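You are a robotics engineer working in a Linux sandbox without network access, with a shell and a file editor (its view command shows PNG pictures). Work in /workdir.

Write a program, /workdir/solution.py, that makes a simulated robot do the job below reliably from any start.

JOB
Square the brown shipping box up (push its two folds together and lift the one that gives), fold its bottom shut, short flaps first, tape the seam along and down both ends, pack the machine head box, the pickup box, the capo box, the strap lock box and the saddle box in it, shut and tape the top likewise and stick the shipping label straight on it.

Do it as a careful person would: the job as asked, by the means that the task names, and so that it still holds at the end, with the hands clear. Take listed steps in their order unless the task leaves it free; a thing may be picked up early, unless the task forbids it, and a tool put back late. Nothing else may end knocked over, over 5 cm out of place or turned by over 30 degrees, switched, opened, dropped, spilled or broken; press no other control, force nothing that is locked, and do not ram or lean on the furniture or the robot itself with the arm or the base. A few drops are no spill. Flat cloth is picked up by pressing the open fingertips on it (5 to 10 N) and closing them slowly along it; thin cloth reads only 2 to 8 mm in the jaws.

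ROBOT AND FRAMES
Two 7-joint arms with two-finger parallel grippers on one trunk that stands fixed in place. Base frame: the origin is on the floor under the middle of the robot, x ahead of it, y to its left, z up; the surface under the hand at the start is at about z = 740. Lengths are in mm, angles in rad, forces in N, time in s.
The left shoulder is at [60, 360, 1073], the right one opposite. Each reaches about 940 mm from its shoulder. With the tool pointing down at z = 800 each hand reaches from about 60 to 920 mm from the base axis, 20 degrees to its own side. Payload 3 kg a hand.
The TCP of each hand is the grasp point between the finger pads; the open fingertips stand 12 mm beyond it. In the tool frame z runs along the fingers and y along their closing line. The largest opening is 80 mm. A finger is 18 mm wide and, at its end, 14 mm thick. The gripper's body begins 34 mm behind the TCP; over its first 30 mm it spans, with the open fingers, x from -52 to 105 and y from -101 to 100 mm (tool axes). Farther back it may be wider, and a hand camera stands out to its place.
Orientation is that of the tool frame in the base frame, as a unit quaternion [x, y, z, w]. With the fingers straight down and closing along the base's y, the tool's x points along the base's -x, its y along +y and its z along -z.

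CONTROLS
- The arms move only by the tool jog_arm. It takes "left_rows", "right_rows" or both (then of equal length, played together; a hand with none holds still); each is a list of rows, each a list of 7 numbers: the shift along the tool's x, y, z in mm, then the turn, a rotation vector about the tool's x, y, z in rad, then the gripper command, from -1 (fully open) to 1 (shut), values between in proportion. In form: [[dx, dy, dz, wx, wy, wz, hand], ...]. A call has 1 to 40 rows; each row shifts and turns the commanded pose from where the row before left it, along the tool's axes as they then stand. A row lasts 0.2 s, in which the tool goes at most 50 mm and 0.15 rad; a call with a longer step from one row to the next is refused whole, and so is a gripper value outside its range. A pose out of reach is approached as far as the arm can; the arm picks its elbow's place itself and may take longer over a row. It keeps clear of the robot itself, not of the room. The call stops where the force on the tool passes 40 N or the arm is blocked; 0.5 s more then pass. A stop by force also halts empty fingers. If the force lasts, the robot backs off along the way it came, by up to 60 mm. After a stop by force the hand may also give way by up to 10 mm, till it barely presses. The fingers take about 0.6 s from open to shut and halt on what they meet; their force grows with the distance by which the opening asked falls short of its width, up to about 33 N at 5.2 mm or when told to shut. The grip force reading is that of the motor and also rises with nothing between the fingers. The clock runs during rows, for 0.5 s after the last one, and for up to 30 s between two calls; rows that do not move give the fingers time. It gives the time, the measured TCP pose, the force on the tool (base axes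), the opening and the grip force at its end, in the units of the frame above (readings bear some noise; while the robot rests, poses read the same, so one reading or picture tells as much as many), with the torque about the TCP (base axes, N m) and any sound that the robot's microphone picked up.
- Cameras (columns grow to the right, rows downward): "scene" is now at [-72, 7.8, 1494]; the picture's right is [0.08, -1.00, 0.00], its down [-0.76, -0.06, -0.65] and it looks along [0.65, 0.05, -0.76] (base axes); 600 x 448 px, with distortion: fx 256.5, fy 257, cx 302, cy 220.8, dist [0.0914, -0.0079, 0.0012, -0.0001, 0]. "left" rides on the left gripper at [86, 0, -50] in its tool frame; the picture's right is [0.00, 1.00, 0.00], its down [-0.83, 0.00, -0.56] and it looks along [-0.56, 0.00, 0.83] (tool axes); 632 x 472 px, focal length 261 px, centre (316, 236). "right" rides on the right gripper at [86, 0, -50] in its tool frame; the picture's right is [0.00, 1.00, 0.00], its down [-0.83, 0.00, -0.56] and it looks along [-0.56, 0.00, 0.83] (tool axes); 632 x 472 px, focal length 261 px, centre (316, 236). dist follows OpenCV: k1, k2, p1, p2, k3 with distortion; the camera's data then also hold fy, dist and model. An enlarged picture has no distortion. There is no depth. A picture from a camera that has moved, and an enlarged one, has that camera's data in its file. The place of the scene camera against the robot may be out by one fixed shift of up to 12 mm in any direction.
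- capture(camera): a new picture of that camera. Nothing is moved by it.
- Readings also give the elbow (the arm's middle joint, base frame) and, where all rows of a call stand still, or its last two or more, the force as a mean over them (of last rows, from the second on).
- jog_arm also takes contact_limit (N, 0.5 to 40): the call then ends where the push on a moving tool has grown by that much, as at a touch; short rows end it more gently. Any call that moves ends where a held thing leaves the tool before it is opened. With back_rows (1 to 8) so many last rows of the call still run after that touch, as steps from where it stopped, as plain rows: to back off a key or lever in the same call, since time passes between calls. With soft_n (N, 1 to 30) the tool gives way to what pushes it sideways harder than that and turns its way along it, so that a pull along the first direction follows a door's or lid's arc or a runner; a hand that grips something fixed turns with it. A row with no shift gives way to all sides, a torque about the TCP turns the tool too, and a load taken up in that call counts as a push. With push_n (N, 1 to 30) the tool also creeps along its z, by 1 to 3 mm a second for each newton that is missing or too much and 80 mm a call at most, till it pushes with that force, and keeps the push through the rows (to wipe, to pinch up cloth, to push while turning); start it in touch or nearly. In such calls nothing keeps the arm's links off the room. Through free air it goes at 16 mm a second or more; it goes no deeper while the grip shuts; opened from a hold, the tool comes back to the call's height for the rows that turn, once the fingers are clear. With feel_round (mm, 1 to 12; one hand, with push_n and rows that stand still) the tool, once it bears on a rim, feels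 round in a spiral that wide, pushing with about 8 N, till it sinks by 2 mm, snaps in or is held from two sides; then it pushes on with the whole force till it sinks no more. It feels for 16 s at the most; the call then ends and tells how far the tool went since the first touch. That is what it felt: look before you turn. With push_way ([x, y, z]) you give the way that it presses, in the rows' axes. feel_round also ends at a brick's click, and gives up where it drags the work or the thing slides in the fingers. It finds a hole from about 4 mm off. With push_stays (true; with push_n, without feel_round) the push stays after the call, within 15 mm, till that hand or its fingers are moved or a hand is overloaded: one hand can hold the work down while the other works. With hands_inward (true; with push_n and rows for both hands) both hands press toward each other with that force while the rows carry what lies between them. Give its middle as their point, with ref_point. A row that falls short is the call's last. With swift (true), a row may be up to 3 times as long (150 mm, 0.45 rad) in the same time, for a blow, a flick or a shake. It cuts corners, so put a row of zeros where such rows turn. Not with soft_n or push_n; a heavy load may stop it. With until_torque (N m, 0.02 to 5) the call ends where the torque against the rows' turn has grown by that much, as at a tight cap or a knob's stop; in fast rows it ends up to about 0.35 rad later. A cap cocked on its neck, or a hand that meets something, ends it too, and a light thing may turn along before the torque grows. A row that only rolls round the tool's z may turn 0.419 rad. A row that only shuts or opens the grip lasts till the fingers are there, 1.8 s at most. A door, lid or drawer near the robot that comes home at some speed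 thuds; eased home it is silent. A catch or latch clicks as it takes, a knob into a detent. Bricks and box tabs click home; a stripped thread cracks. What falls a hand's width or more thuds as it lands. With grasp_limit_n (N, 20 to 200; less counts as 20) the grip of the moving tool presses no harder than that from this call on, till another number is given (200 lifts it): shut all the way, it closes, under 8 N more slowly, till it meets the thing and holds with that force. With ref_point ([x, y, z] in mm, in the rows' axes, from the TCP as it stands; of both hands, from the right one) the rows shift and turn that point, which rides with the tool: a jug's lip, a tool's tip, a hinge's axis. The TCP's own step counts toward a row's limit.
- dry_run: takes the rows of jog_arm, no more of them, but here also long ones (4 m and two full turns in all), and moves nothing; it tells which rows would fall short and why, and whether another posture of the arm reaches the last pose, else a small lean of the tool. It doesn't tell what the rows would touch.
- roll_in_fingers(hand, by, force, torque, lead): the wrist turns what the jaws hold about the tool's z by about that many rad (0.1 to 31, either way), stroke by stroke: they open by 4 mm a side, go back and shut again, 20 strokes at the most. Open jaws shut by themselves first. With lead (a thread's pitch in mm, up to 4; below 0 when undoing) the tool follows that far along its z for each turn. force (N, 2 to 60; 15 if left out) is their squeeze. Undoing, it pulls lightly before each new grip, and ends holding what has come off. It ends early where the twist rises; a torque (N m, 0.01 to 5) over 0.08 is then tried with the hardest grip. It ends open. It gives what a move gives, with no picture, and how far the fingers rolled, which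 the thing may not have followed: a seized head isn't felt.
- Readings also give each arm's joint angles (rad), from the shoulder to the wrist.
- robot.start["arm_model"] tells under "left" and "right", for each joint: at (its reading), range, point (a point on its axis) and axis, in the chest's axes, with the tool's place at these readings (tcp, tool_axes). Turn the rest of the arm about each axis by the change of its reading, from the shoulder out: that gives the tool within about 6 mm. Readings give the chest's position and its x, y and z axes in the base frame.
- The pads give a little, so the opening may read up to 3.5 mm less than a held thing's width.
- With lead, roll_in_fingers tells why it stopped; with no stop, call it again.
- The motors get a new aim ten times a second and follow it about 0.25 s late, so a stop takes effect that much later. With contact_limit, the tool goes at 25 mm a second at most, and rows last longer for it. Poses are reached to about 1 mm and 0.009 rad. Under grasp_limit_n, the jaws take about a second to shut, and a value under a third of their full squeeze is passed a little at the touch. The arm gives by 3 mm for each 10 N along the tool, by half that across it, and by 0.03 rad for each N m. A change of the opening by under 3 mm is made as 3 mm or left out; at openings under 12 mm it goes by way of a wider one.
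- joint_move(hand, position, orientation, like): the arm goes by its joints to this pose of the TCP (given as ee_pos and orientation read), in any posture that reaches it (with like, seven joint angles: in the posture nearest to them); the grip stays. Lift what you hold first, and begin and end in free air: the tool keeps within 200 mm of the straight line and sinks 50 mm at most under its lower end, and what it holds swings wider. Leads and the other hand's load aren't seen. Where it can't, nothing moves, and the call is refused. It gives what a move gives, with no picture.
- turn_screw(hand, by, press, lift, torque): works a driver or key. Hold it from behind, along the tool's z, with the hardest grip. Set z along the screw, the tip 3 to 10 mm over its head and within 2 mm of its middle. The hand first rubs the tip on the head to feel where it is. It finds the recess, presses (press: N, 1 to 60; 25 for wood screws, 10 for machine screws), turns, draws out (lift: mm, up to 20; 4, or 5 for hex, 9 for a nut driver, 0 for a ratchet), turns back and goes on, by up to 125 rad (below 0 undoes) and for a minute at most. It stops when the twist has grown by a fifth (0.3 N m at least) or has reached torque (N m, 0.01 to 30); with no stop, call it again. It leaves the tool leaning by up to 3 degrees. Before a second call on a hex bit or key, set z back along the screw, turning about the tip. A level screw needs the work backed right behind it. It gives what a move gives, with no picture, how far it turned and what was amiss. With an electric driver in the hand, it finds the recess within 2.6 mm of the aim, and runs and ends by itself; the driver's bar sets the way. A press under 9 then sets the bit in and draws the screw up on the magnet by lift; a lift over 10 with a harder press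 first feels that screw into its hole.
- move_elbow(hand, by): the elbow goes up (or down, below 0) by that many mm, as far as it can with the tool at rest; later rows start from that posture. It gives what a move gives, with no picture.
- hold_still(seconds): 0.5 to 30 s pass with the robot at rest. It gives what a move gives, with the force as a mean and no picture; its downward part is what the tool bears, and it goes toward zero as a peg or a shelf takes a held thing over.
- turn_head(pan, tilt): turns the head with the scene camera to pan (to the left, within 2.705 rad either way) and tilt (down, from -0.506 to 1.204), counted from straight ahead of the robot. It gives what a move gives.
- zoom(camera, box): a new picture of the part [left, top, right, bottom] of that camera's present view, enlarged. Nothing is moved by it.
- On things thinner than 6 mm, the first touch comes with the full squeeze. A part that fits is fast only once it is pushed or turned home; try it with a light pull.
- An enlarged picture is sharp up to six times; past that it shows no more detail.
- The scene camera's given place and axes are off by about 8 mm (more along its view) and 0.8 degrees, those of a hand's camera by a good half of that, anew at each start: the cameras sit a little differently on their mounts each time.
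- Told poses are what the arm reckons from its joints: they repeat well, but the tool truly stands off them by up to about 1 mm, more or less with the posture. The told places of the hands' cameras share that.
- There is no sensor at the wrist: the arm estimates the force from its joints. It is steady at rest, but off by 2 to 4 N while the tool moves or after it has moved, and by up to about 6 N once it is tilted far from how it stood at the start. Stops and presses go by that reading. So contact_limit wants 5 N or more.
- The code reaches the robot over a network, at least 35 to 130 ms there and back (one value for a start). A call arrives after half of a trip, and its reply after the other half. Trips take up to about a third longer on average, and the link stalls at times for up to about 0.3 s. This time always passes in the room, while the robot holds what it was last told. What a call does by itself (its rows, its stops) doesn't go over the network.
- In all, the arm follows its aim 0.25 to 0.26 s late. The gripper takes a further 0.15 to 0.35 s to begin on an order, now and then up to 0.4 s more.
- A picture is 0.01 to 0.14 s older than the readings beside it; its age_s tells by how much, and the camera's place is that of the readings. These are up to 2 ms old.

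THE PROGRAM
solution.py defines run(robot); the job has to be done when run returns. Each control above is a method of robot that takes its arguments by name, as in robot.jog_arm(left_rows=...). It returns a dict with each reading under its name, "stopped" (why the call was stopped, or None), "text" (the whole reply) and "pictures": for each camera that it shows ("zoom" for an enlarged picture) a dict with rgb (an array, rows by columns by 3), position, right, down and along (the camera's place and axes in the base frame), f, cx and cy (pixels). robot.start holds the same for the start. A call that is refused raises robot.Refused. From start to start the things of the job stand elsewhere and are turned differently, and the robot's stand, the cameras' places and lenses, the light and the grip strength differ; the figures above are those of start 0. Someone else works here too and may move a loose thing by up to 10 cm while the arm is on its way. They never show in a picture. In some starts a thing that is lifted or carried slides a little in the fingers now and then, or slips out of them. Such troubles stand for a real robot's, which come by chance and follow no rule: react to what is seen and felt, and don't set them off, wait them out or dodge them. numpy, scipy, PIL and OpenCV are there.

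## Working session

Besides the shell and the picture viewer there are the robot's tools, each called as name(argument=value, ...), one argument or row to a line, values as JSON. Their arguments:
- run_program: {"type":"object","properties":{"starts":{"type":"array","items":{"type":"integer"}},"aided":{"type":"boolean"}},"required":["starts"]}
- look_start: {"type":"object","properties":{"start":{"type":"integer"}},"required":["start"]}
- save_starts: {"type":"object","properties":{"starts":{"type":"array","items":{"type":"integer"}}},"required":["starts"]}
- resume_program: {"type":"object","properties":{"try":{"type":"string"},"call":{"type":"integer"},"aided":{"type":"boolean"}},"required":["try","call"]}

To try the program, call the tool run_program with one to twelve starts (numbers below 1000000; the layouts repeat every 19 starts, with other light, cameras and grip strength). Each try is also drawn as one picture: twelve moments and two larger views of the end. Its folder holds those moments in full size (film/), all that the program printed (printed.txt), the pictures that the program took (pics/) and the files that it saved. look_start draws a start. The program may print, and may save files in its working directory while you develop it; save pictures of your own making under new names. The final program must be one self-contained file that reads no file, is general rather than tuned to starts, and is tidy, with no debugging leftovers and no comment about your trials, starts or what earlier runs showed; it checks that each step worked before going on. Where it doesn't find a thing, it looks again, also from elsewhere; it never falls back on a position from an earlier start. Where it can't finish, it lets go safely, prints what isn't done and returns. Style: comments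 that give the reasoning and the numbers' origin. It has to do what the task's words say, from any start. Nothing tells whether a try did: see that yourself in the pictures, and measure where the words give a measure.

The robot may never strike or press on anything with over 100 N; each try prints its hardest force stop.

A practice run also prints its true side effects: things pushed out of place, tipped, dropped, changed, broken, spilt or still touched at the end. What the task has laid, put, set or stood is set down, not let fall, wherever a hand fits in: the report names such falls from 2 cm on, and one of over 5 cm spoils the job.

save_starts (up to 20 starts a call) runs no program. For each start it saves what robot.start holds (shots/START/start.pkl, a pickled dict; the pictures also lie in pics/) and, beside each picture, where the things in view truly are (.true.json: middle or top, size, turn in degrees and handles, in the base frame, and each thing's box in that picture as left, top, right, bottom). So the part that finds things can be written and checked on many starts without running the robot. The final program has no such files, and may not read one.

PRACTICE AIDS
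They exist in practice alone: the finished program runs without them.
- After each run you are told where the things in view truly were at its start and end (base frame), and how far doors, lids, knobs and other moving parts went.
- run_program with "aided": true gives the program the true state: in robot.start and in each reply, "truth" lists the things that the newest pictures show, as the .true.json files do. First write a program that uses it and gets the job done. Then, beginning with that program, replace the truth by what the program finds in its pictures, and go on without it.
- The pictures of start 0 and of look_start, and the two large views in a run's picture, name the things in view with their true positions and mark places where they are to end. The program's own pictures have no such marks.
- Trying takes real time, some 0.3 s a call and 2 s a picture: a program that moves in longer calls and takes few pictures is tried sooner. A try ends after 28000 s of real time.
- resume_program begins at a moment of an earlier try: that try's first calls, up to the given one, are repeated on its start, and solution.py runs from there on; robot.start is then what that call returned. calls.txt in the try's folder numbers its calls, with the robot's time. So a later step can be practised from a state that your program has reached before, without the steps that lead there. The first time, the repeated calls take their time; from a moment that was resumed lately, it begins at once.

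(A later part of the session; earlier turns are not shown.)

```bash
cd /workdir; cat src/g_job.py
```

```text
# ---------------------------------------------------------------- the job

# Both arms reach the carton's ends and the gun's whole run only near this place, and with the seam
# about at the heading that best_heading gives. The clamp that turns it over needs a flatter one.
BEST_PLACE = np.array([515.0, 45.0, TABLE])
FLIP_HEADINGS = (-34, -38, -30, -26, -22)
SQUARING_OFFSETS, SQUARING_JAWS = (0, -25, 25), {"left": 40, "right": 10}
AMPLE = 0.15          # a reserve of the arms that leaves room for the carton to be a few mm off
WORK_RADIUS = 250.0   # how far from the carton's middle the hands come down as low as a small box
OPENED = 15.0         # the angle between the walls at which a finger fits under the upper flap
HOLDS = ((0, 40), (-40, 40), (40, 40), (0, 30), (0, 55))   # where, and at what lean, the carton is held aside
PIN_LEANS = (50, 45, 55, 40)   # of the hand that pins the label


def best_heading(point):
    return -46 - 0.11 * (point[0] - BEST_PLACE[0])


def folding(rim, side):
    return folding_short(rim, side) + folding_long(rim, side)


def pickings(box, hands):
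    """The ways to take a small box up, the plainest first."""
    return {(hand, side, pitch, yaw): picking(hand, goods_grip(box, side, pitch), yaw)
            for yaw in (0, 20, -20, 33, -33) for pitch in (0, 15, -15, 30, -30, 45, -45)
            for hand in hands for side in (1, -1)}


def goods_after(name):
    """For Room.supposing: without the small boxes whose turn is yet to come."""
    return dict.fromkeys(list(GOODS)[list(GOODS).index(name) + 1:])


def taping_held(rim, grip, hold):
    """The gun's run together with the left hand's two holds."""
    (before, *run), (over, down) = taping(rim, grip), holding(rim)
    return [{**over, **before}, down, *run[:5], over, *holding_aside(rim, *hold), *run[5:]]


# A thing in a hand: the tool's pose in the thing's frame, where the thing lay, and which way round the hand is on it.
Held = namedtuple("Held", "name hand grip home side")


class Job:
    """The steps of the job. Each looks again just before it touches, and checks what it has done."""

    def __init__(self, robot):
        self.rig = Rig(robot)
        self.sight = Sight(self.rig)
        self.room, self.things = self.rig.room, self.rig.room.things
        self.shear = FLAT
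        self.work = {}     # where the carton is yet to be shut, for each height of its rim
        self.spare = 0.0   # what the arms have to spare there
        self.gun_place = None   # where the gun is within reach and out of the way
        self.goods = dict(GOODS)   # the small boxes' sizes as they lie
        self.held = None   # the thing in a hand
        self.dropped = {}  # where those things belong that have slipped out of one

    def where(self, name):
        return self.things[name][0]

    def expect(self, name, pose=None, solids=None):
        """Notes what a step should have made of a thing; the next look starts from that."""
        self.things[name] = (pose or self.where(name), solids or self.things[name][1])

    def carry(self, hand, grip=None, balls=()):
        """Tells the planner what a hand holds: balls in the frame in which the tool's pose is grip."""
        self.rig.planner.arms[hand].load = [(*local(grip, ball[:3]), ball[3]) for ball in balls]

    def hold(self, name, hand, grip, balls, side=1):
        self.held = Held(name, hand, grip, self.dropped.pop(name, self.things.pop(name)[0]), side)
        self.carry(hand, grip, balls)

    def release(self, pose=None):
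        """Notes that the hand no longer holds its thing, and where that lies unless it is packed."""
        self.carry(self.held.hand)
        if pose:
            name = self.held.name
            self.things[name] = (pose, self.goods[name].solids() if name in GOODS else THINGS[name][0])
        self.held = None

    def approach(self, name, plan, keys, jaws):
        """Brings the hands before a thing for the best of the plans plan(*key), and looks at it from there.

        If the thing has been moved meanwhile, this starts over. Returns the key and the phases.
        """
        for _ in range(4):
            before = self.where(name)
            key = self.rig.ready({key: within(before, plan(*key)) for key in keys}, jaws, [name])
            if not self.sight.look(name):
                self.sight.seek(name)
            elif np.all(np.less(apart(before, self.where(name)), (15, 6))):
                phases = within(self.where(name), plan(*key))
                if not self.rig.unfit(phases):
                    return key, phases
        raise Failed(f"the {name} does not stay in its place")

    # ---- room to work in

    def reserve(self, name, plans, jaws):
        """What the arms would have to spare in the best of some plans on a thing."""
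        plans = {k: within(self.where(name), plan) for k, plan in enumerate(plans)}
        return self.rig.select(plans, jaws, [name], ample=AMPLE)[0]

    def reserve_at(self, pose, rim, to_beat=-1):
        """The least that the arms would have to spare in shutting the carton there, and in turning it over."""
        def reserves():
            self.expect(CARTON, solids=standing_carton(rim, upper=AJAR))
            yield self.reserve(TAPE_GUN, [fetching_gun(GUN_GRIP)], {"right": 50})
            if rim == BOTTOM_RIM:
                yield self.reserve(CARTON, [flipping(goal - heading(pose[1][:, 0])) for goal in FLIP_HEADINGS],
                                   {"left": 80, "right": 80})
            self.expect(CARTON, solids=standing_carton(rim))
            yield self.reserve(CARTON, [folding(rim, side) for side in (-1, 1)], {"left": 50, "right": 0})
            self.expect(CARTON, solids=standing_carton(rim, upper=SHUT))
            del self.things[TAPE_GUN]
            self.carry("right", GUN_GRIP, GUN_BALLS)
            yield self.reserve(CARTON, [taping_held(rim, SAGGED_GRIP, hold) for hold in HOLDS],
                               {"left": 80, "right": HANDLE_WIDTH})

        least = 9
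        with self.room.supposing({CARTON: (pose, standing_carton(rim))}):
            for reserve in reserves():
                least = min(least, reserve)
                if least <= to_beat:
                    break
        self.carry("right")
        return least

    def work_place(self, rim):
        """A free place for the carton at which the arms can shut it, and what they have to spare there."""
        ranked = []
        for point in grid(BEST_PLACE, 120, 24):
            for turn in (0, -4, 4):
                pose = spot(point, best_heading(point) + turn)
                space = self.room.space(pose, (END, SIDE), [CARTON])
                # The corners sweep 25 when it is turned, and a hand wants 80. One corner may jut over the bench's edge.
                if space > 25 and self.room.inside(point) > 120:
                    ranked.append((np.linalg.norm(point - BEST_PLACE) + 4 * abs(turn) + max(0, 80 - space) / 2, pose))
        best = (None, -1)
        for tried, (_, pose) in enumerate(sorted(ranked, key=lambda r: r[0])[:24]):
            best = max(best, (pose, self.reserve_at(pose, rim, best[1] + 0.05)), key=lambda b: b[1] - 0.06 * (b is not best))
            if best[1] > AMPLE - 0.03 * tried:   # the longer the search, the less will do
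                break
        return best

    def squaring_reserve(self):
        return 9 if self.shear > OPENED else self.reserve(CARTON, [squaring(offset) for offset in SQUARING_OFFSETS], SQUARING_JAWS)

    def gun_places(self):
        """Where the gun lies, then free places close by, those farthest from the work first.

        Within 38 mm and 18 degrees it still counts as being in its place.
        """
        home, middle, places = self.where(TAPE_GUN), spot((-141.5, 50.5, 0)), []
        for way in range(0, 360, 45):
            for turn in (0, -18, 18):
                pose = compose(home, compose(middle, compose(spot(38 * rot(Z, way) @ X, turn), inverse(middle))))
                gaps = [self.room.gaps(place(pose, s.pose[0] + s.edges(20)[0]), 0, [BENCH, TAPE_GUN]).min() for s in GUN]
                if min(gaps) > 8 and self.room.inside(place(pose, GUN[2].pose[0])) > 0:
                    places.append((np.linalg.norm(place(pose, GUN[0].pose[0]) - BEST_PLACE) - abs(turn), pose))
        return [home] + [pose for _, pose in sorted(places, key=lambda p: -p[0])]

    def make_room(self):
        """Chooses where the carton is to be shut, and clears the gun and the small boxes out of the way.

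        What lies behind that place can only be reached as long as the carton is flat.
        """
        options = []
        for pose in self.gun_places():
            with self.room.supposing({TAPE_GUN: (pose, GUN), **dict.fromkeys(GOODS)}):
                least = min(self.squaring_reserve(), self.reserve(TAPE_GUN, [fetching_gun(GUN_GRIP)], {"right": 50}))
                if least > 0 or least > -1 and not options:
                    work, reserves = zip(*(self.work_place(rim) for rim in (BOTTOM_RIM, TOP_RIM)))
                    options.append((min(least, *reserves), pose, work))
                    if max(option[0] for option in options) > 0.1 - 0.1 * len(options) or len(options) == 6:
                        break
        self.spare, self.gun_place, work = max(options, key=lambda option: option[0], default=(-1, None, None))
        if self.spare <= -1:
            raise Failed("there is no free place at which the arms can shut the carton")
        self.work = dict(zip((BOTTOM_RIM, TOP_RIM), work))
        if self.gun_place is not self.where(TAPE_GUN):
            self.drag_gun(self.gun_place)
        self.clear_goods()

    def clear_goods(self):
        for name in GOODS:
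            if name in self.things and self.in_the_way(name):
                self.pick(name, ["left"] if self.picking_reserve(name, ["left"]) > 0 else HANDS)
                self.set_down()

    def picking_reserve(self, name, hands=HANDS):
        box = self.goods[name]
        return self.reserve(name, pickings(box, hands).values(), dict.fromkeys(HANDS, goods_jaws(box)))

    def in_the_way(self, name):
        """Whether a small box would hinder the work on the carton, or be harder to take from beside that."""
        gap = min(self.things[name][1][0].gaps(local(self.where(name), work[0] + 10 * Z)) for work in self.work.values())
        packed = dict.fromkeys(list(GOODS)[:list(GOODS).index(name)])
        with self.room.supposing({CARTON: (self.work[TOP_RIM], standing_carton(TOP_RIM)), **packed}):
            later = self.picking_reserve(name)
        if gap < np.hypot(END, SIDE) + 30 or later < AMPLE and later < self.picking_reserve(name) - 0.2:
            return True
        with self.room.supposing(goods_after(name)):
            enough = min(self.spare - 0.1, AMPLE)
            return self.squaring_reserve() < enough or (gap < WORK_RADIUS and BOTTOM_RIM in self.work
                                                        and self.reserve_at(self.work[BOTTOM_RIM], BOTTOM_RIM) < enough)

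    # ---- the carton

    def open_carton(self):
        rig = self.rig
        _, (over, near, down, push, away) = self.approach(
            CARTON, squaring, [(offset,) for offset in SQUARING_OFFSETS], SQUARING_JAWS)
        rig.move(chain([over, near]))
        rig.move(down, contact_limit=12)
        rig.move(push)
        rig.move(away)
        self.shear, = self.sight.find(CARTON, lying_carton, [(30,), (45,), (15,), (FLAT,)])
        if self.shear <= OPENED:
            raise Failed(f"the carton's walls only opened by {self.shear:.0f} degrees")

    def stand_bottom_up(self):
        rig = self.rig
        keys = [(nearer, pitch, yaw, side) for nearer in (0, 70) for pitch in (20, 30)
                for yaw, side in ((0, 1), (0, -1), (20, 1), (-20, -1))]
        (nearer, *_), (before, grasp, turned, stood, away) = self.approach(
            CARTON, lambda *key: standing_up(self.shear, *key), keys, {"right": 60})
        rig.move(chain([before, grasp]), step=25)
        if not rig.take({"right": BOARD}):
            raise Failed("the flap is not in the fingers")
        rig.move(turned, step=20, turn=0.08)
        rig.move(stood, step=5)
        rig.grip({"right": 30})
        rig.move(away)
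        self.expect(CARTON, compose(self.where(CARTON), spot((HALF_LONG + HALF_SHORT * cos(self.shear), -nearer, 0))))
        self.see_shear(BOTTOM_RIM, self.shear)

    def see_shear(self, rim, guess):
        self.expect(CARTON, solids=standing_carton(rim, guess))
        self.shear, = self.sight.find(CARTON, lambda shear: standing_carton(rim, shear), [(guess,), (guess - 15,), (guess + 15,)])

    def set_square(self, rim, beyond):
        rig, work = self.rig, self.work[rim]
        _, (over, down, racked, stood, away) = self.approach(
            CARTON, lambda *sides: overbending(rim, self.shear, beyond, compose(inverse(self.where(CARTON)), work), sides),
            [(1, 1), (1, -1), (-1, 1), (-1, -1)], {"left": 50, "right": 50})
        rig.move(chain([over, down]), step=25)
        if not rig.take({"left": BOARD, "right": BOARD}):
            raise Failed("the short flaps are not in the fingers")
        rig.move(racked, step=20, turn=0.1)
        rig.move(stood)
        rig.grip({"left": 40, "right": 40})
        rig.move(away)
        self.expect(CARTON, work)
        self.see_shear(rim, 90)
        if abs(self.shear - 90) > 5:
            raise Failed(f"the carton's walls rest at {self.shear:.0f} degrees")

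    def fold_flaps(self, rim):
        """Folds the upper end's flaps, the short ones first."""
        rig = self.rig
        _, (over, down, bend, push, hook, across, inward, roll, lift, *rest) = self.approach(
            CARTON, lambda side: folding(rim, side), [(-1,), (1,)], {"left": 50, "right": 0})
        rig.move(chain([over, down]), step=25)
        if not rig.take({"left": BOARD}):
            raise Failed("the short flap is not in the fingers")
        rig.move(bend, step=8, turn=0.06)
        rig.move(push, step=8)
        rig.grip({"left": 80})
        rig.move(hook, step=10)
        rig.move(across, step=25, jaws={"right": 40})
        rig.move(inward, step=15)
        if not rig.take({"right": BOARD}):
            raise Failed("the long flap is not in the fingers")
        rig.move(roll, step=10, turn=0.06)
        rig.move(lift, step=25)
        self.expect(CARTON, solids=standing_carton(rim, upper=(85, 85, 0, 0)))
        rig.ready({0: rest}, {}, [CARTON], stay=["right"])
        _, down, hook, leave, flat, away = rest
        rig.move(down, step=20)
        rig.move(hook, step=8)
        rig.grip({"right": 12})
        rig.move(leave, step=15)
        rig.move(flat, step=10, last=GENTLY)
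        rig.move(away, step=20)
        if self.see_long_flaps(rim, AJAR) < 20:
            raise Failed("a long flap has not stayed bent")

    def see_long_flaps(self, rim, expected):
        """The lesser angle of the upper long flaps."""
        self.expect(CARTON, solids=standing_carton(rim, upper=expected))
< truncated lines 296-332 >
...the fingers")
        rig.move(drag, step=6, turn=0.04)
        rig.grip({"right": 50})
        rig.move(lift)
        self.expect(TAPE_GUN, goal)
        self.sight.find(TAPE_GUN)

    def take_gun(self):
        rig = self.rig
        strayed = apart(self.where(TAPE_GUN), self.gun_place)[0] > 15
        if strayed and self.reserve(TAPE_GUN, [fetching_gun(GUN_GRIP)], {"right": 50}) < 0.1:
            self.drag_gun(self.gun_place)
        _, (over, near, down, lift) = self.approach(TAPE_GUN, lambda: fetching_gun(GUN_GRIP), [()], {"right": 50})
        rig.move(chain([over, near]))
        rig.move(down, contact_limit=12)
        if not rig.take({"right": HANDLE_WIDTH}):
            raise Failed("the tape gun is not in the fingers")
        self.hold(TAPE_GUN, "right", SAGGED_GRIP, GUN_BALLS)
        rig.move(lift, step=20)

    def put_gun_back(self):
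        rig = self.rig
        _, near, down, away = phases = within(self.held.home, fetching_gun(GUN_GRIP))
        rig.ready({0: phases}, {}, self.things)   # the gun fits between them, as it came from there
        rig.move(near, step=25)
        rig.move(down, step=GENTLY)
        rig.grip({"right": 50})
        self.release(self.held.home)
        rig.move(away, step=25)

    def tape_seam(self, rim):
        rig = self.rig
        self.take_gun()
        for _ in range(3):
            hold, (over, down, *_) = self.approach(
                CARTON, lambda *hold: taping_held(rim, self.held.grip, hold), HOLDS, {"left": 80})
            carton, grip = self.where(CARTON), self.sight.held(TAPE_GUN, "right", GUN, self.held.grip)
            self.held = self.held._replace(grip=grip)
            if not rig.unfit(within(carton, taping_held(rim, grip, hold))):
                break
        else:
            raise Failed("the tape gun does not stay put in the fingers")

        def go(phase, step):
            """Tells whether tape came off the roll, as it does when it sticks."""
            rig.heard = ""
            rig.move(within(carton, taping(rim, grip))[phase], step=step, turn=0.08)
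            return "rip" in rig.heard

        def dab_till(sound, way, most=8):
            """Weak jaws are prised open by a steady push on the roller; they do bear a short one."""
            stop = rig.aim["right"]
            for deeper in range(3, most + 1, 5):
                if sound not in rig.heard:
                    rig.move({"right": [shifted(stop, by * carton[1] @ way) for by in (-10, -10, deeper, deeper)]}, step=14)
            return sound in rig.heard

        def along_wall(phases, way):
            """What was heard at each stop, with a "+" where the tape took and a "|" where it snapped."""
            marks = ""
            for phase in phases:
                go(phase, 5)
                dab_till("rip", way)
                marks += re.sub(r"\++", "+", "".join("+|"[sound == "snap"] for sound in re.findall("rip|snap", rig.heard)))
            return marks

        rig.move(chain([over, down]), step=12, last=GENTLY)
        self.expect(CARTON, solids=standing_carton(rim, upper=SHUT))
        seated, near = rig.opening("right"), along_wall((1, 2, 3), -X)
        go(4, 5)
        carton = shifted(carton, (4 + TOP_GIVE - rig.press("right", -Z, 10, 20)) * Z)   # the top as it is felt
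        top = [go(5, 6) and "snap" not in rig.heard]
        rig.move({"left": over["left"]}, step=25)
        plans = {key: within(carton, taping_held(rim, grip, key))[8:] for key in (hold, *HOLDS)}
        rig.set_elbow("right", plans[hold])
        over, down, *_ = plans[rig.ready(plans, {}, [CARTON], stay=["right"])]
        rig.move(down, step=15, last=GENTLY)
        top.append(go(6, 10) and "snap" not in rig.heard)
        far = along_wall((7, 8, 9), X)
        grip = (grip[0], rot(Z, PRISING * max(0, rig.opening("right") - seated)) @ grip[1])
        go(10, 4)
        dab_till("snap", X, 13)   # the blade has to bear on the wall
        go(11, 8)
        rig.move(over)
        self.put_gun_back()
        # Only the piece that runs over the top counts on the walls, and it has to reach two of the stops.
        if not all(top) or not near.endswith("++") or not far.startswith("++"):
            raise Failed("the tape has not stuck all the way")
        if self.see_long_flaps(rim, SHUT) < 80:
            raise Failed("the tape does not hold the flaps down")

    # ---- the goods

    def pick(self, name, hands=HANDS):
        """Takes a small box up. Tells whether the hand holds it upright and in line, as it does if it can."""
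        rig, box = self.rig, self.goods[name]
        plans = pickings(box, hands)
        (hand, side, pitch, yaw), (over, near, down, lift) = self.approach(
            name, lambda *key: plans[key], plans, dict.fromkeys(HANDS, goods_jaws(box)))
        rig.move(chain([over, near]))
        rig.move(down, contact_limit=8)
        in_line = rig.take({hand: box.width}, 20)
        if not -5 < rig.opening(hand) - box.width < 24:   # so much more it reads when askew
            raise Failed(f"the {name} is not in the fingers")
        balls = [(along * (box.length / 2 - 25), 0, box.height / 2, 32) for along in (-1, 0, 1)]
        self.hold(name, hand, goods_grip(box, side, pitch), balls, side)
        rig.move(lift, step=25)
        return in_line and pitch == yaw == 0

    def free_place(self):
        """A place for the held box off the work, where the hand can take it upright; failing that, its old one."""
        name, hand, grip, home, side = self.held
        box, ranked = self.goods[name], []
        handy = np.array([520, 380 if hand == "left" else -330, TABLE])
        for point in grid(handy, 320):
            if self.room.inside(point) > box.length / 2 + 25 and all(
                    np.linalg.norm(point - work[0]) > WORK_RADIUS + box.length / 2 for work in self.work.values()):
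                for yaw in range(0, 360, 45):
                    # The open fingers need room at its long sides.
                    space = self.room.space(spot(point, yaw), (box.length / 2, box.width / 2 + 15))
                    ranked += [(np.linalg.norm(point - handy) / 8 - min(50, space), spot(point, yaw))] * int(space > 16)
        places = [pose for _, pose in sorted(ranked, key=lambda r: r[0])]
        plan, arm = picking(hand, grip) + picking(hand, goods_grip(box, side))[:3], self.rig.planner.arms[hand]
        for _ in range(12):
            with self.room.supposing({"work": (self.work[TOP_RIM], standing_carton(TOP_RIM))}):
                _, key, _ = self.rig.select({k: within(pose, plan) for k, pose in enumerate(places[:200])},
                                            {hand: goods_jaws(box)})
            if key is None:
                break
            pose, load, arm.load = places.pop(key), arm.load, []
            with self.room.supposing({name: (pose, box.solids()), **goods_after(name)}):
                reserve, arm.load = self.squaring_reserve(), load
            if reserve > min(self.spare, 0) - 0.2:
                return pose
        return home

    def set_down(self):
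        rig, (name, hand, grip, *_), pose = self.rig, self.held, self.free_place()
        _, near, down, lift = phases = within(pose, picking(hand, grip))
        rig.ready({0: phases}, {})
        rig.move(near, step=25)
        rig.move(down, step=4, contact_limit=6, may_stop=True)
        rig.grip({hand: self.goods[name].width + 24})
        self.release(pose)
        rig.move(lift, step=25)

    def see_lie(self, name):
        """A small box that has slipped out of the fingers may lie on its side; it is then packed like that."""
        form = (lambda angle: GOODS[name].tipped(angle).solids(), [(0,), (90,)])
        self.sight.find(name, *form)
        point = self.where(name)[0]
        self.sight.face("left" if point[1] > 0 else "right", point, 0)   # the head alone can't tell width from height
        angle, = self.sight.find(name, *form)
        self.goods[name] = GOODS[name].tipped(90 if angle > 45 else 0)
        self.expect(name, solids=self.goods[name].solids())

    def pack(self, name):
        """The two large boxes go to the carton's ends, on its short flaps; the others are piled up between them."""
        rig, box, number = self.rig, self.goods[name], list(GOODS).index(name)
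        end = (-1, 1, 0, 0, 0)[number]
        floor = 2 * BOARD if end else BOARD + sum(below.height for below in list(self.goods.values())[2:number])
        if not self.pick(name):   # only an upright hand fits into the carton
            self.set_down()
            if not self.pick(name):
                raise Failed(f"the {name} cannot be taken squarely")
        hand = self.held.hand
        leans = [end * lean for lean in (11, 6, 16)] if end else (0, 8, -8)
        keys = [(side, lean) for lean in leans for side in (1, -1)]
        _, (over, near, down, *shove, away) = self.approach(
            CARTON, lambda *key: stowing(box, hand, end, floor, *key), keys, {})
        rig.move(chain([over, near]), step=15)
        rig.move(down, step=4, contact_limit=5, may_stop=True)
        if not rig.holds(hand, box.width):
            raise Failed(f"the {name} has left the fingers")
        rig.grip({hand: box.width + 10})
        self.release()
        if end:
            rig.move(shove[0], step=15)
            rig.grip({hand: 0})
            rig.move(shove[1], step=6)
            rig.grip({hand: 80})
            rig.move(shove[2], step=6)
            rig.grip({hand: 50})
        rig.move(away, step=25)

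    # ---- the label

    def peel_label(self):
        rig = self.rig
        # The hand has to lay it the same way round as it took it, or the glue would face up.
        side = max((1, -1), key=lambda side: min(
            self.reserve(SHIPPING_LABEL, [peeling(side)], {"right": 40}),
            self.reserve(CARTON, [laying(side, lean) for lean in PIN_LEANS], {"left": 50, "right": 0})))
        _, (over, near, *pinch, peel) = self.approach(SHIPPING_LABEL, peeling, [(side,)], {"right": PEELING_JAWS[0]})
        feeder = self.where(SHIPPING_LABEL)
        self.expect(SHIPPING_LABEL, solids=LOOSE_LABEL)
        rig.move(chain([over, near]), step=20)
        for phase, jaws in zip(pinch, PEELING_JAWS):
            rig.move(phase, step=3, jaws={"right": jaws})
        rig.grip({"right": 0})
        self.hold(SHIPPING_LABEL, "right", ORIGIN, [(0, 0, 60, 55), (0, 0, 95, 50)], side)
        self.things[FEEDER] = (feeder, LABEL[1:])
        rig.move(peel, step=5)
        if rig.opening("right") < 0.15:   # between the pads it reads 0.2 or more, but it may also hang by its glue
            with self.room.supposing({FEEDER: None, SHIPPING_LABEL: (feeder, LOOSE_LABEL)}):
                still_there = self.sight.look(SHIPPING_LABEL)
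            if still_there:
                self.release()
                del self.things[FEEDER]
                self.things[SHIPPING_LABEL] = (still_there.pose(), LOOSE_LABEL)
                raise Failed("the label has stayed on its feeder")

    def lay_label(self):
        rig = self.rig
        if not self.held:
            self.peel_label()
        keys = [(self.held.side, lean) for lean in PIN_LEANS]
        _, (over, near, laid, pin, leave, away) = self.approach(CARTON, laying, keys, {"left": 50})
        rig.move(chain([over, near]), step=15)
        rig.move(laid, step=4, turn=0.05)
        rig.move(pin, step=15, last=GENTLY)
        rig.grip({"right": 20})
        self.release()
        rig.move(leave, step=6)
        rig.move(away, step=20)

    def press_label(self):
        rig = self.rig
        _, (_, *dabs, away) = self.approach(CARTON, dabbing, [(1,), (-1,)], {"right": 40})
        for above, down in zip(dabs[::2], dabs[1::2]):
            rig.move(above)
            rig.move(down, step=GENTLY)
            rig.press("right", -Z, 8, 14)
            rig.move(above)
        rig.move(away)
        self.things[SHIPPING_LABEL] = (compose(self.where(CARTON), spot(LABEL_PLACE + 0.5 * Z)), LABEL[:1])
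        rig.park()
        if not self.sight.look(SHIPPING_LABEL):
            raise Failed("the label is not to be seen on the carton")
        askew = apart(self.where(SHIPPING_LABEL), self.where(CARTON))[1]
        if askew > 5:
            print(f"The label sits askew by {askew:.0f} degrees.")

    # ---- the whole

    def steps(self):
        """The job as (what is done, method, arguments)."""
        return [("find the things", self.sight.survey),
                ("make room", self.make_room),
                ("open the flat carton", self.open_carton),
                ("stand it bottom up", self.stand_bottom_up),
                ("set it square", self.set_square, BOTTOM_RIM, 134),
                ("fold its bottom shut", self.fold_flaps, BOTTOM_RIM),
                ("tape its bottom", self.tape_seam, BOTTOM_RIM),
                ("turn it over", self.turn_over),
                ("set it back in its place", self.set_square, TOP_RIM, 90),
                *((f"pack the {name}", self.pack, name) for name in GOODS),
                ("fold its top shut", self.fold_flaps, TOP_RIM),
                ("tape its top", self.tape_seam, TOP_RIM),
                ("lay the label on it", self.lay_label),
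                ("press the label down", self.press_label)]

    def review(self, failed):
        """Someone else works here too: if things have been moved, or a step has failed, the way is cleared again."""
        for name in GOODS.keys() & self.dropped.keys():
            self.see_lie(name)
            del self.dropped[name]
        if self.work and (self.sight.look_round() or failed):
            (self.clear_goods if self.shear > OPENED else self.make_room)()

    def let_go(self):
        """Gets the hands off the work after a step has gone wrong, and puts down what they hold."""
        rig = self.rig
        rig.reply = rig.robot.hold_still(seconds=1)   # emptied jaws take a moment to shut
        if self.held and self.held.name != SHIPPING_LABEL and rig.opening(self.held.hand) < 10:
            self.dropped[self.held.name] = self.held.home
            self.release(self.held.home)   # it is sought when it is next wanted
        for hand in ("right", "left"):
            rig.back_off(hand, holding=bool(self.held) and hand == self.held.hand)
        if self.held and self.held.name != SHIPPING_LABEL:
            (self.put_gun_back if self.held.name == TAPE_GUN else self.set_down)()
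        rig.park()

    def do(self, what, step, *arguments):
        """Tries a step up to four times; tells whether it is done."""
        troubles = (Failed, self.rig.robot.Refused)
        for tried in range(4):
            try:
                if tried:
                    self.let_go()
                self.review(failed=tried > 0)
                step(*arguments)
                return True
            except troubles as trouble:
                print(f"Could not {what}: {trouble}.")
        with suppress(*troubles):
            self.let_go()
        return False
```

```bash
cd /workdir; sed -n 294,335p src/g_job.py; cat src/h_run.py; cat src/d_things.py
```

```text
        """The lesser angle of the upper long flaps."""
        self.expect(CARTON, solids=standing_carton(rim, upper=expected))
        guesses = [expected[2:], *((angle, angle) for angle in (60, 25, 0))]
        return min(self.sight.find(CARTON, lambda *angles: standing_carton(rim, upper=(*expected[:2], *angles)), guesses))

    def turn_over(self):
        rig = self.rig
        now = heading(self.where(CARTON)[1][:, 0])
        (yaw,), (over, near, align, *_) = self.approach(
            CARTON, flipping, [(goal - now,) for goal in FLIP_HEADINGS], {"left": 80, "right": 80})
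        rig.move(chain([over, near]), step=20)
        rig.move(align, step=4)
        # As it swings into line it also slides along its seam; clamped off its middle, it would drag on the bench.
        self.expect(CARTON, compose(self.where(CARTON), spot((0, 0, 0), yaw)))
        seen = self.sight.look(CARTON)
        level, clamp, turned, down, away = phases = within(self.where(CARTON), flipping(0))[3:]
        if not seen or rig.unfit(phases):
            raise Failed("the carton has not swung into line between the hands")
        rig.move(level, step=10)
        rig.move(clamp, step=4)
        rig.move(turned, step=20, turn=0.1)
        rig.move(down, step=5)
        rig.move(away, step=10)
        self.expect(CARTON, solids=standing_carton(TOP_RIM))
        self.shear = 90.0
        self.sight.find(CARTON)
        del self.work[BOTTOM_RIM]

    # ---- the tape

    def drag_gun(self, goal):
        rig = self.rig
        keys = [(along, pitch, side) for along in (-190, -235, -275) for pitch in (0, -20, 20) for side in (1, -1)]
        _, (over, near, down, drag, lift) = self.approach(
            TAPE_GUN, lambda *key: dragging_gun(compose(inverse(self.where(TAPE_GUN)), goal), *key), keys, {"right": 50})
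        rig.move(chain([over, near]))
        rig.move(down, contact_limit=12)
        if not rig.take({"right": HANDLE_WIDTH}):
            raise Failed("the tape gun is not in the fingers")
        rig.move(drag, step=6, turn=0.04)
        rig.grip({"right": 50})
        rig.move(lift)


def run(robot):
    job = Job(robot)
    steps = job.steps()
    while steps and job.do(*steps[0]):
        del steps[0]
    if steps:
        print("Not done:", ", ".join(what for what, *_ in steps) + ".")


# ---------------------------------------------------------------- the things and their measures

# The carton, measured in close pictures. Its creases lie on the inner faces. Its frame stands on the
# bench under its middle, x along the seam. The short flaps' creases are one board lower than the long ones'.
BOARD, FLAP, WALL = 3.6, 86.0, 101.0
HALF_LONG, HALF_SHORT = 115.0, 86.0
BOTTOM_RIM = FLAP + WALL   # height of the long flaps' creases while it stands bottom up, on its top flaps
TOP_RIM = BOARD + WALL     # and once it stands on its shut bottom
# Fold angles of the two short and the two long flaps at one end: upright, taped down, and sprung back.
OPEN, SHUT, AJAR = (0, 0, 0, 0), (90, 90, 90, 90), (87, 87, 42, 42)
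FLAT = 2.4                 # the angle between its walls as it lies at first
CARTON, TAPE_GUN, SHIPPING_LABEL, FEEDER, LEAFLET, BENCH = "carton", "tape gun", "label", "feeder", "leaflet", "bench"

# The blue mat on the bench, about its middle. A wall runs along its left edge and one along its back,
# a wooden rim along its front, and loose guitar parts lie to its right.
MAT_HALF = np.array([384.0, 495.0])
MAT = [Solid((0, 0, -0.1), (*MAT_HALF, 0.1), "mat"),
       Solid((-MAT_HALF[0] - 100, 0, -1), (100, 700, 0.5), "brown", vague=True),
       Solid((0, MAT_HALF[1] + 18, 150), (MAT_HALF[0], 10, 150), "white", vague=True),
       Solid((MAT_HALF[0] + 50, 0, 500), (50, 900, 500)), Solid((0, -MAT_HALF[1] - 245, 25), (MAT_HALF[0], 200, 25))]


class SmallBox(namedtuple("SmallBox", "length width height colour")):
    """One of the boxes to be packed. Its frame lies under its middle, x along its length."""

    def solids(self):
        colour = self.colour + " white grey"   # it has a white label, which is grey in shadow
        return [Solid((0, 0, self.height / 2), np.divide(self[:3], 2), colour)]

    def tipped(self, angle):
        """At 90 it lies on a long side; the sizes in between let a fit find its way from one to the other."""
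        change = (self.width - self.height) * angle / 90
        return self._replace(width=self.width - change, height=self.height + change)


# In the order of the task.
GOODS = {"machine head box": SmallBox(110, 50, 38, "green"), "pickup box": SmallBox(96, 48, 36, "blue"),
         "capo box": SmallBox(90, 40, 28, "red"), "strap lock box": SmallBox(70, 42, 30, "yellow"),
         "saddle box": SmallBox(80, 44, 25, "purple")}

# The tape gun lies on its side. Its frame: the middle of the roller, x from the handle to the nose, z up.
ROLLER, GUN_HALF = 12.0, 29.0
BLADE = np.array([-10.5, 25.5, 0.0])
GUN = [Solid((-105.5, 59.5, 0), (54, 54, 24), "orange brown", round=True),
       Solid((-105.5, 59.5, 0), (38, 38, 24.5), "red", round=True),
       Solid((-229.5, 33, 0), (64.3, 9.7, 14.5), "red"),
       Solid((0, 0, 0), (ROLLER, ROLLER, 25), "black", round=True, vague=True),
       Solid((-85, 30, -22), (85, 35, 7))]

# The label lies on its feeder. Its frame: its middle, x from the end that juts out to the other one.
# It bends at every quarter of its length; the first bend is at the feeder's edge.
LABEL_HALF, STRIP, FEEDER_HEIGHT = np.array([57.0, 46.0]), 28.5, 75.0
LABEL, LOOSE_LABEL = ([Solid((0, 0, 0), (*LABEL_HALF, 0.2), "white"),
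                       Solid((30, 0, -FEEDER_HEIGHT / 2 - 1), (53.5, 59, FEEDER_HEIGHT / 2 - 1), "black", vague=loose)]
                      for loose in (False, True))   # once touched, it may have slid along the feeder

# The leaflet is an A3 board that leans back on a prop. Its frame: the middle of its foot, y to the back.
# It is white before a white wall: only its lowest part stands out, against the mat before it and beside it.
LEANING = rot(X, -27)
LEAFLET_BOARD = [Solid(LEANING @ [0, 2, 35], (210, 2, 35), "white", LEANING),
                 Solid(LEANING @ [0, 2, 183.5], (210, 2, 113.5), "white", LEANING, vague=True),
                 Solid(LEANING @ [0, 22, 190], (218, 28, 115), None, LEANING),
                 Solid((0, -14, 0), (210, 8, 0.1), "mat", vague=True),
                 *[Solid((x, 40, 0), (10, 40, 0.1), "mat", vague=True) for x in (-235, 235)]]


def carton_solids(shear=90.0, upper=OPEN, lower=OPEN):
    """The carton's twelve boards about its middle, z along its walls; shear is the angle between those."""
    across = rot(Z, shear) @ X
    solids = []
    for along, half, to_wall, high, kind in ((across, HALF_SHORT, HALF_LONG * X, WALL / 2 - BOARD, 0),
                                             (X, HALF_LONG, HALF_SHORT * across, WALL / 2, 1)):
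        for k, side in enumerate((-1, 1), 2 * kind):
            out = np.cross(Z, along) * side * (1 if kind else -1)
            middle = side * to_wall
            solids.append(Solid(middle + BOARD / 2 * out, (half, BOARD / 2, high), "brown", frame(Z, along)))
            for end, angle in ((1, upper[k]), (-1, lower[k])):
                way = end * cos(angle) * Z - sin(angle) * out
                face = cos(angle) * out + end * sin(angle) * Z
                solids.append(Solid(middle + end * high * Z + FLAP / 2 * way + BOARD / 2 * face,
                                    (half - BOARD, BOARD / 2, FLAP / 2), "brown", frame(way, along)))
    return solids


def moved(solids, pose):
    return [Solid(place(pose, s.pose[0]), s.half, s.colour, pose[1] @ s.pose[1], s.round, s.vague) for s in solids]


def lying_carton(shear):
    """The carton on a long wall. The frame is under the left fold's middle, x towards the right fold."""
    middle = np.array([HALF_LONG + HALF_SHORT * cos(shear), 0, BOARD + HALF_SHORT * sin(shear)])
    solids = moved(carton_solids(shear), (middle, rot(X, 90)))
    for solid in solids[3:9]:   # the two lower walls, with their flaps, lie in the upper ones' black shadow
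        solid.vague = shear < 12
    return solids


def standing_carton(rim, shear=90.0, upper=OPEN):
    """The carton on one end: on its open top flaps, or on its shut bottom."""
    return moved(carton_solids(shear, upper, OPEN if rim == BOTTOM_RIM else SHUT), spot((rim - WALL / 2) * Z))


# What is sought on the bench, the large things first, and by how much each may be turned. The flat
# carton lies with its folds to the left and the right; a small box is the same when turned half round.
THINGS = {CARTON: (lying_carton(FLAT), 45), LEAFLET: (LEAFLET_BOARD, 22), TAPE_GUN: (GUN, 180),
          SHIPPING_LABEL: (LABEL, 180), **{name: (box.solids(), 90) for name, box in GOODS.items()}}
```

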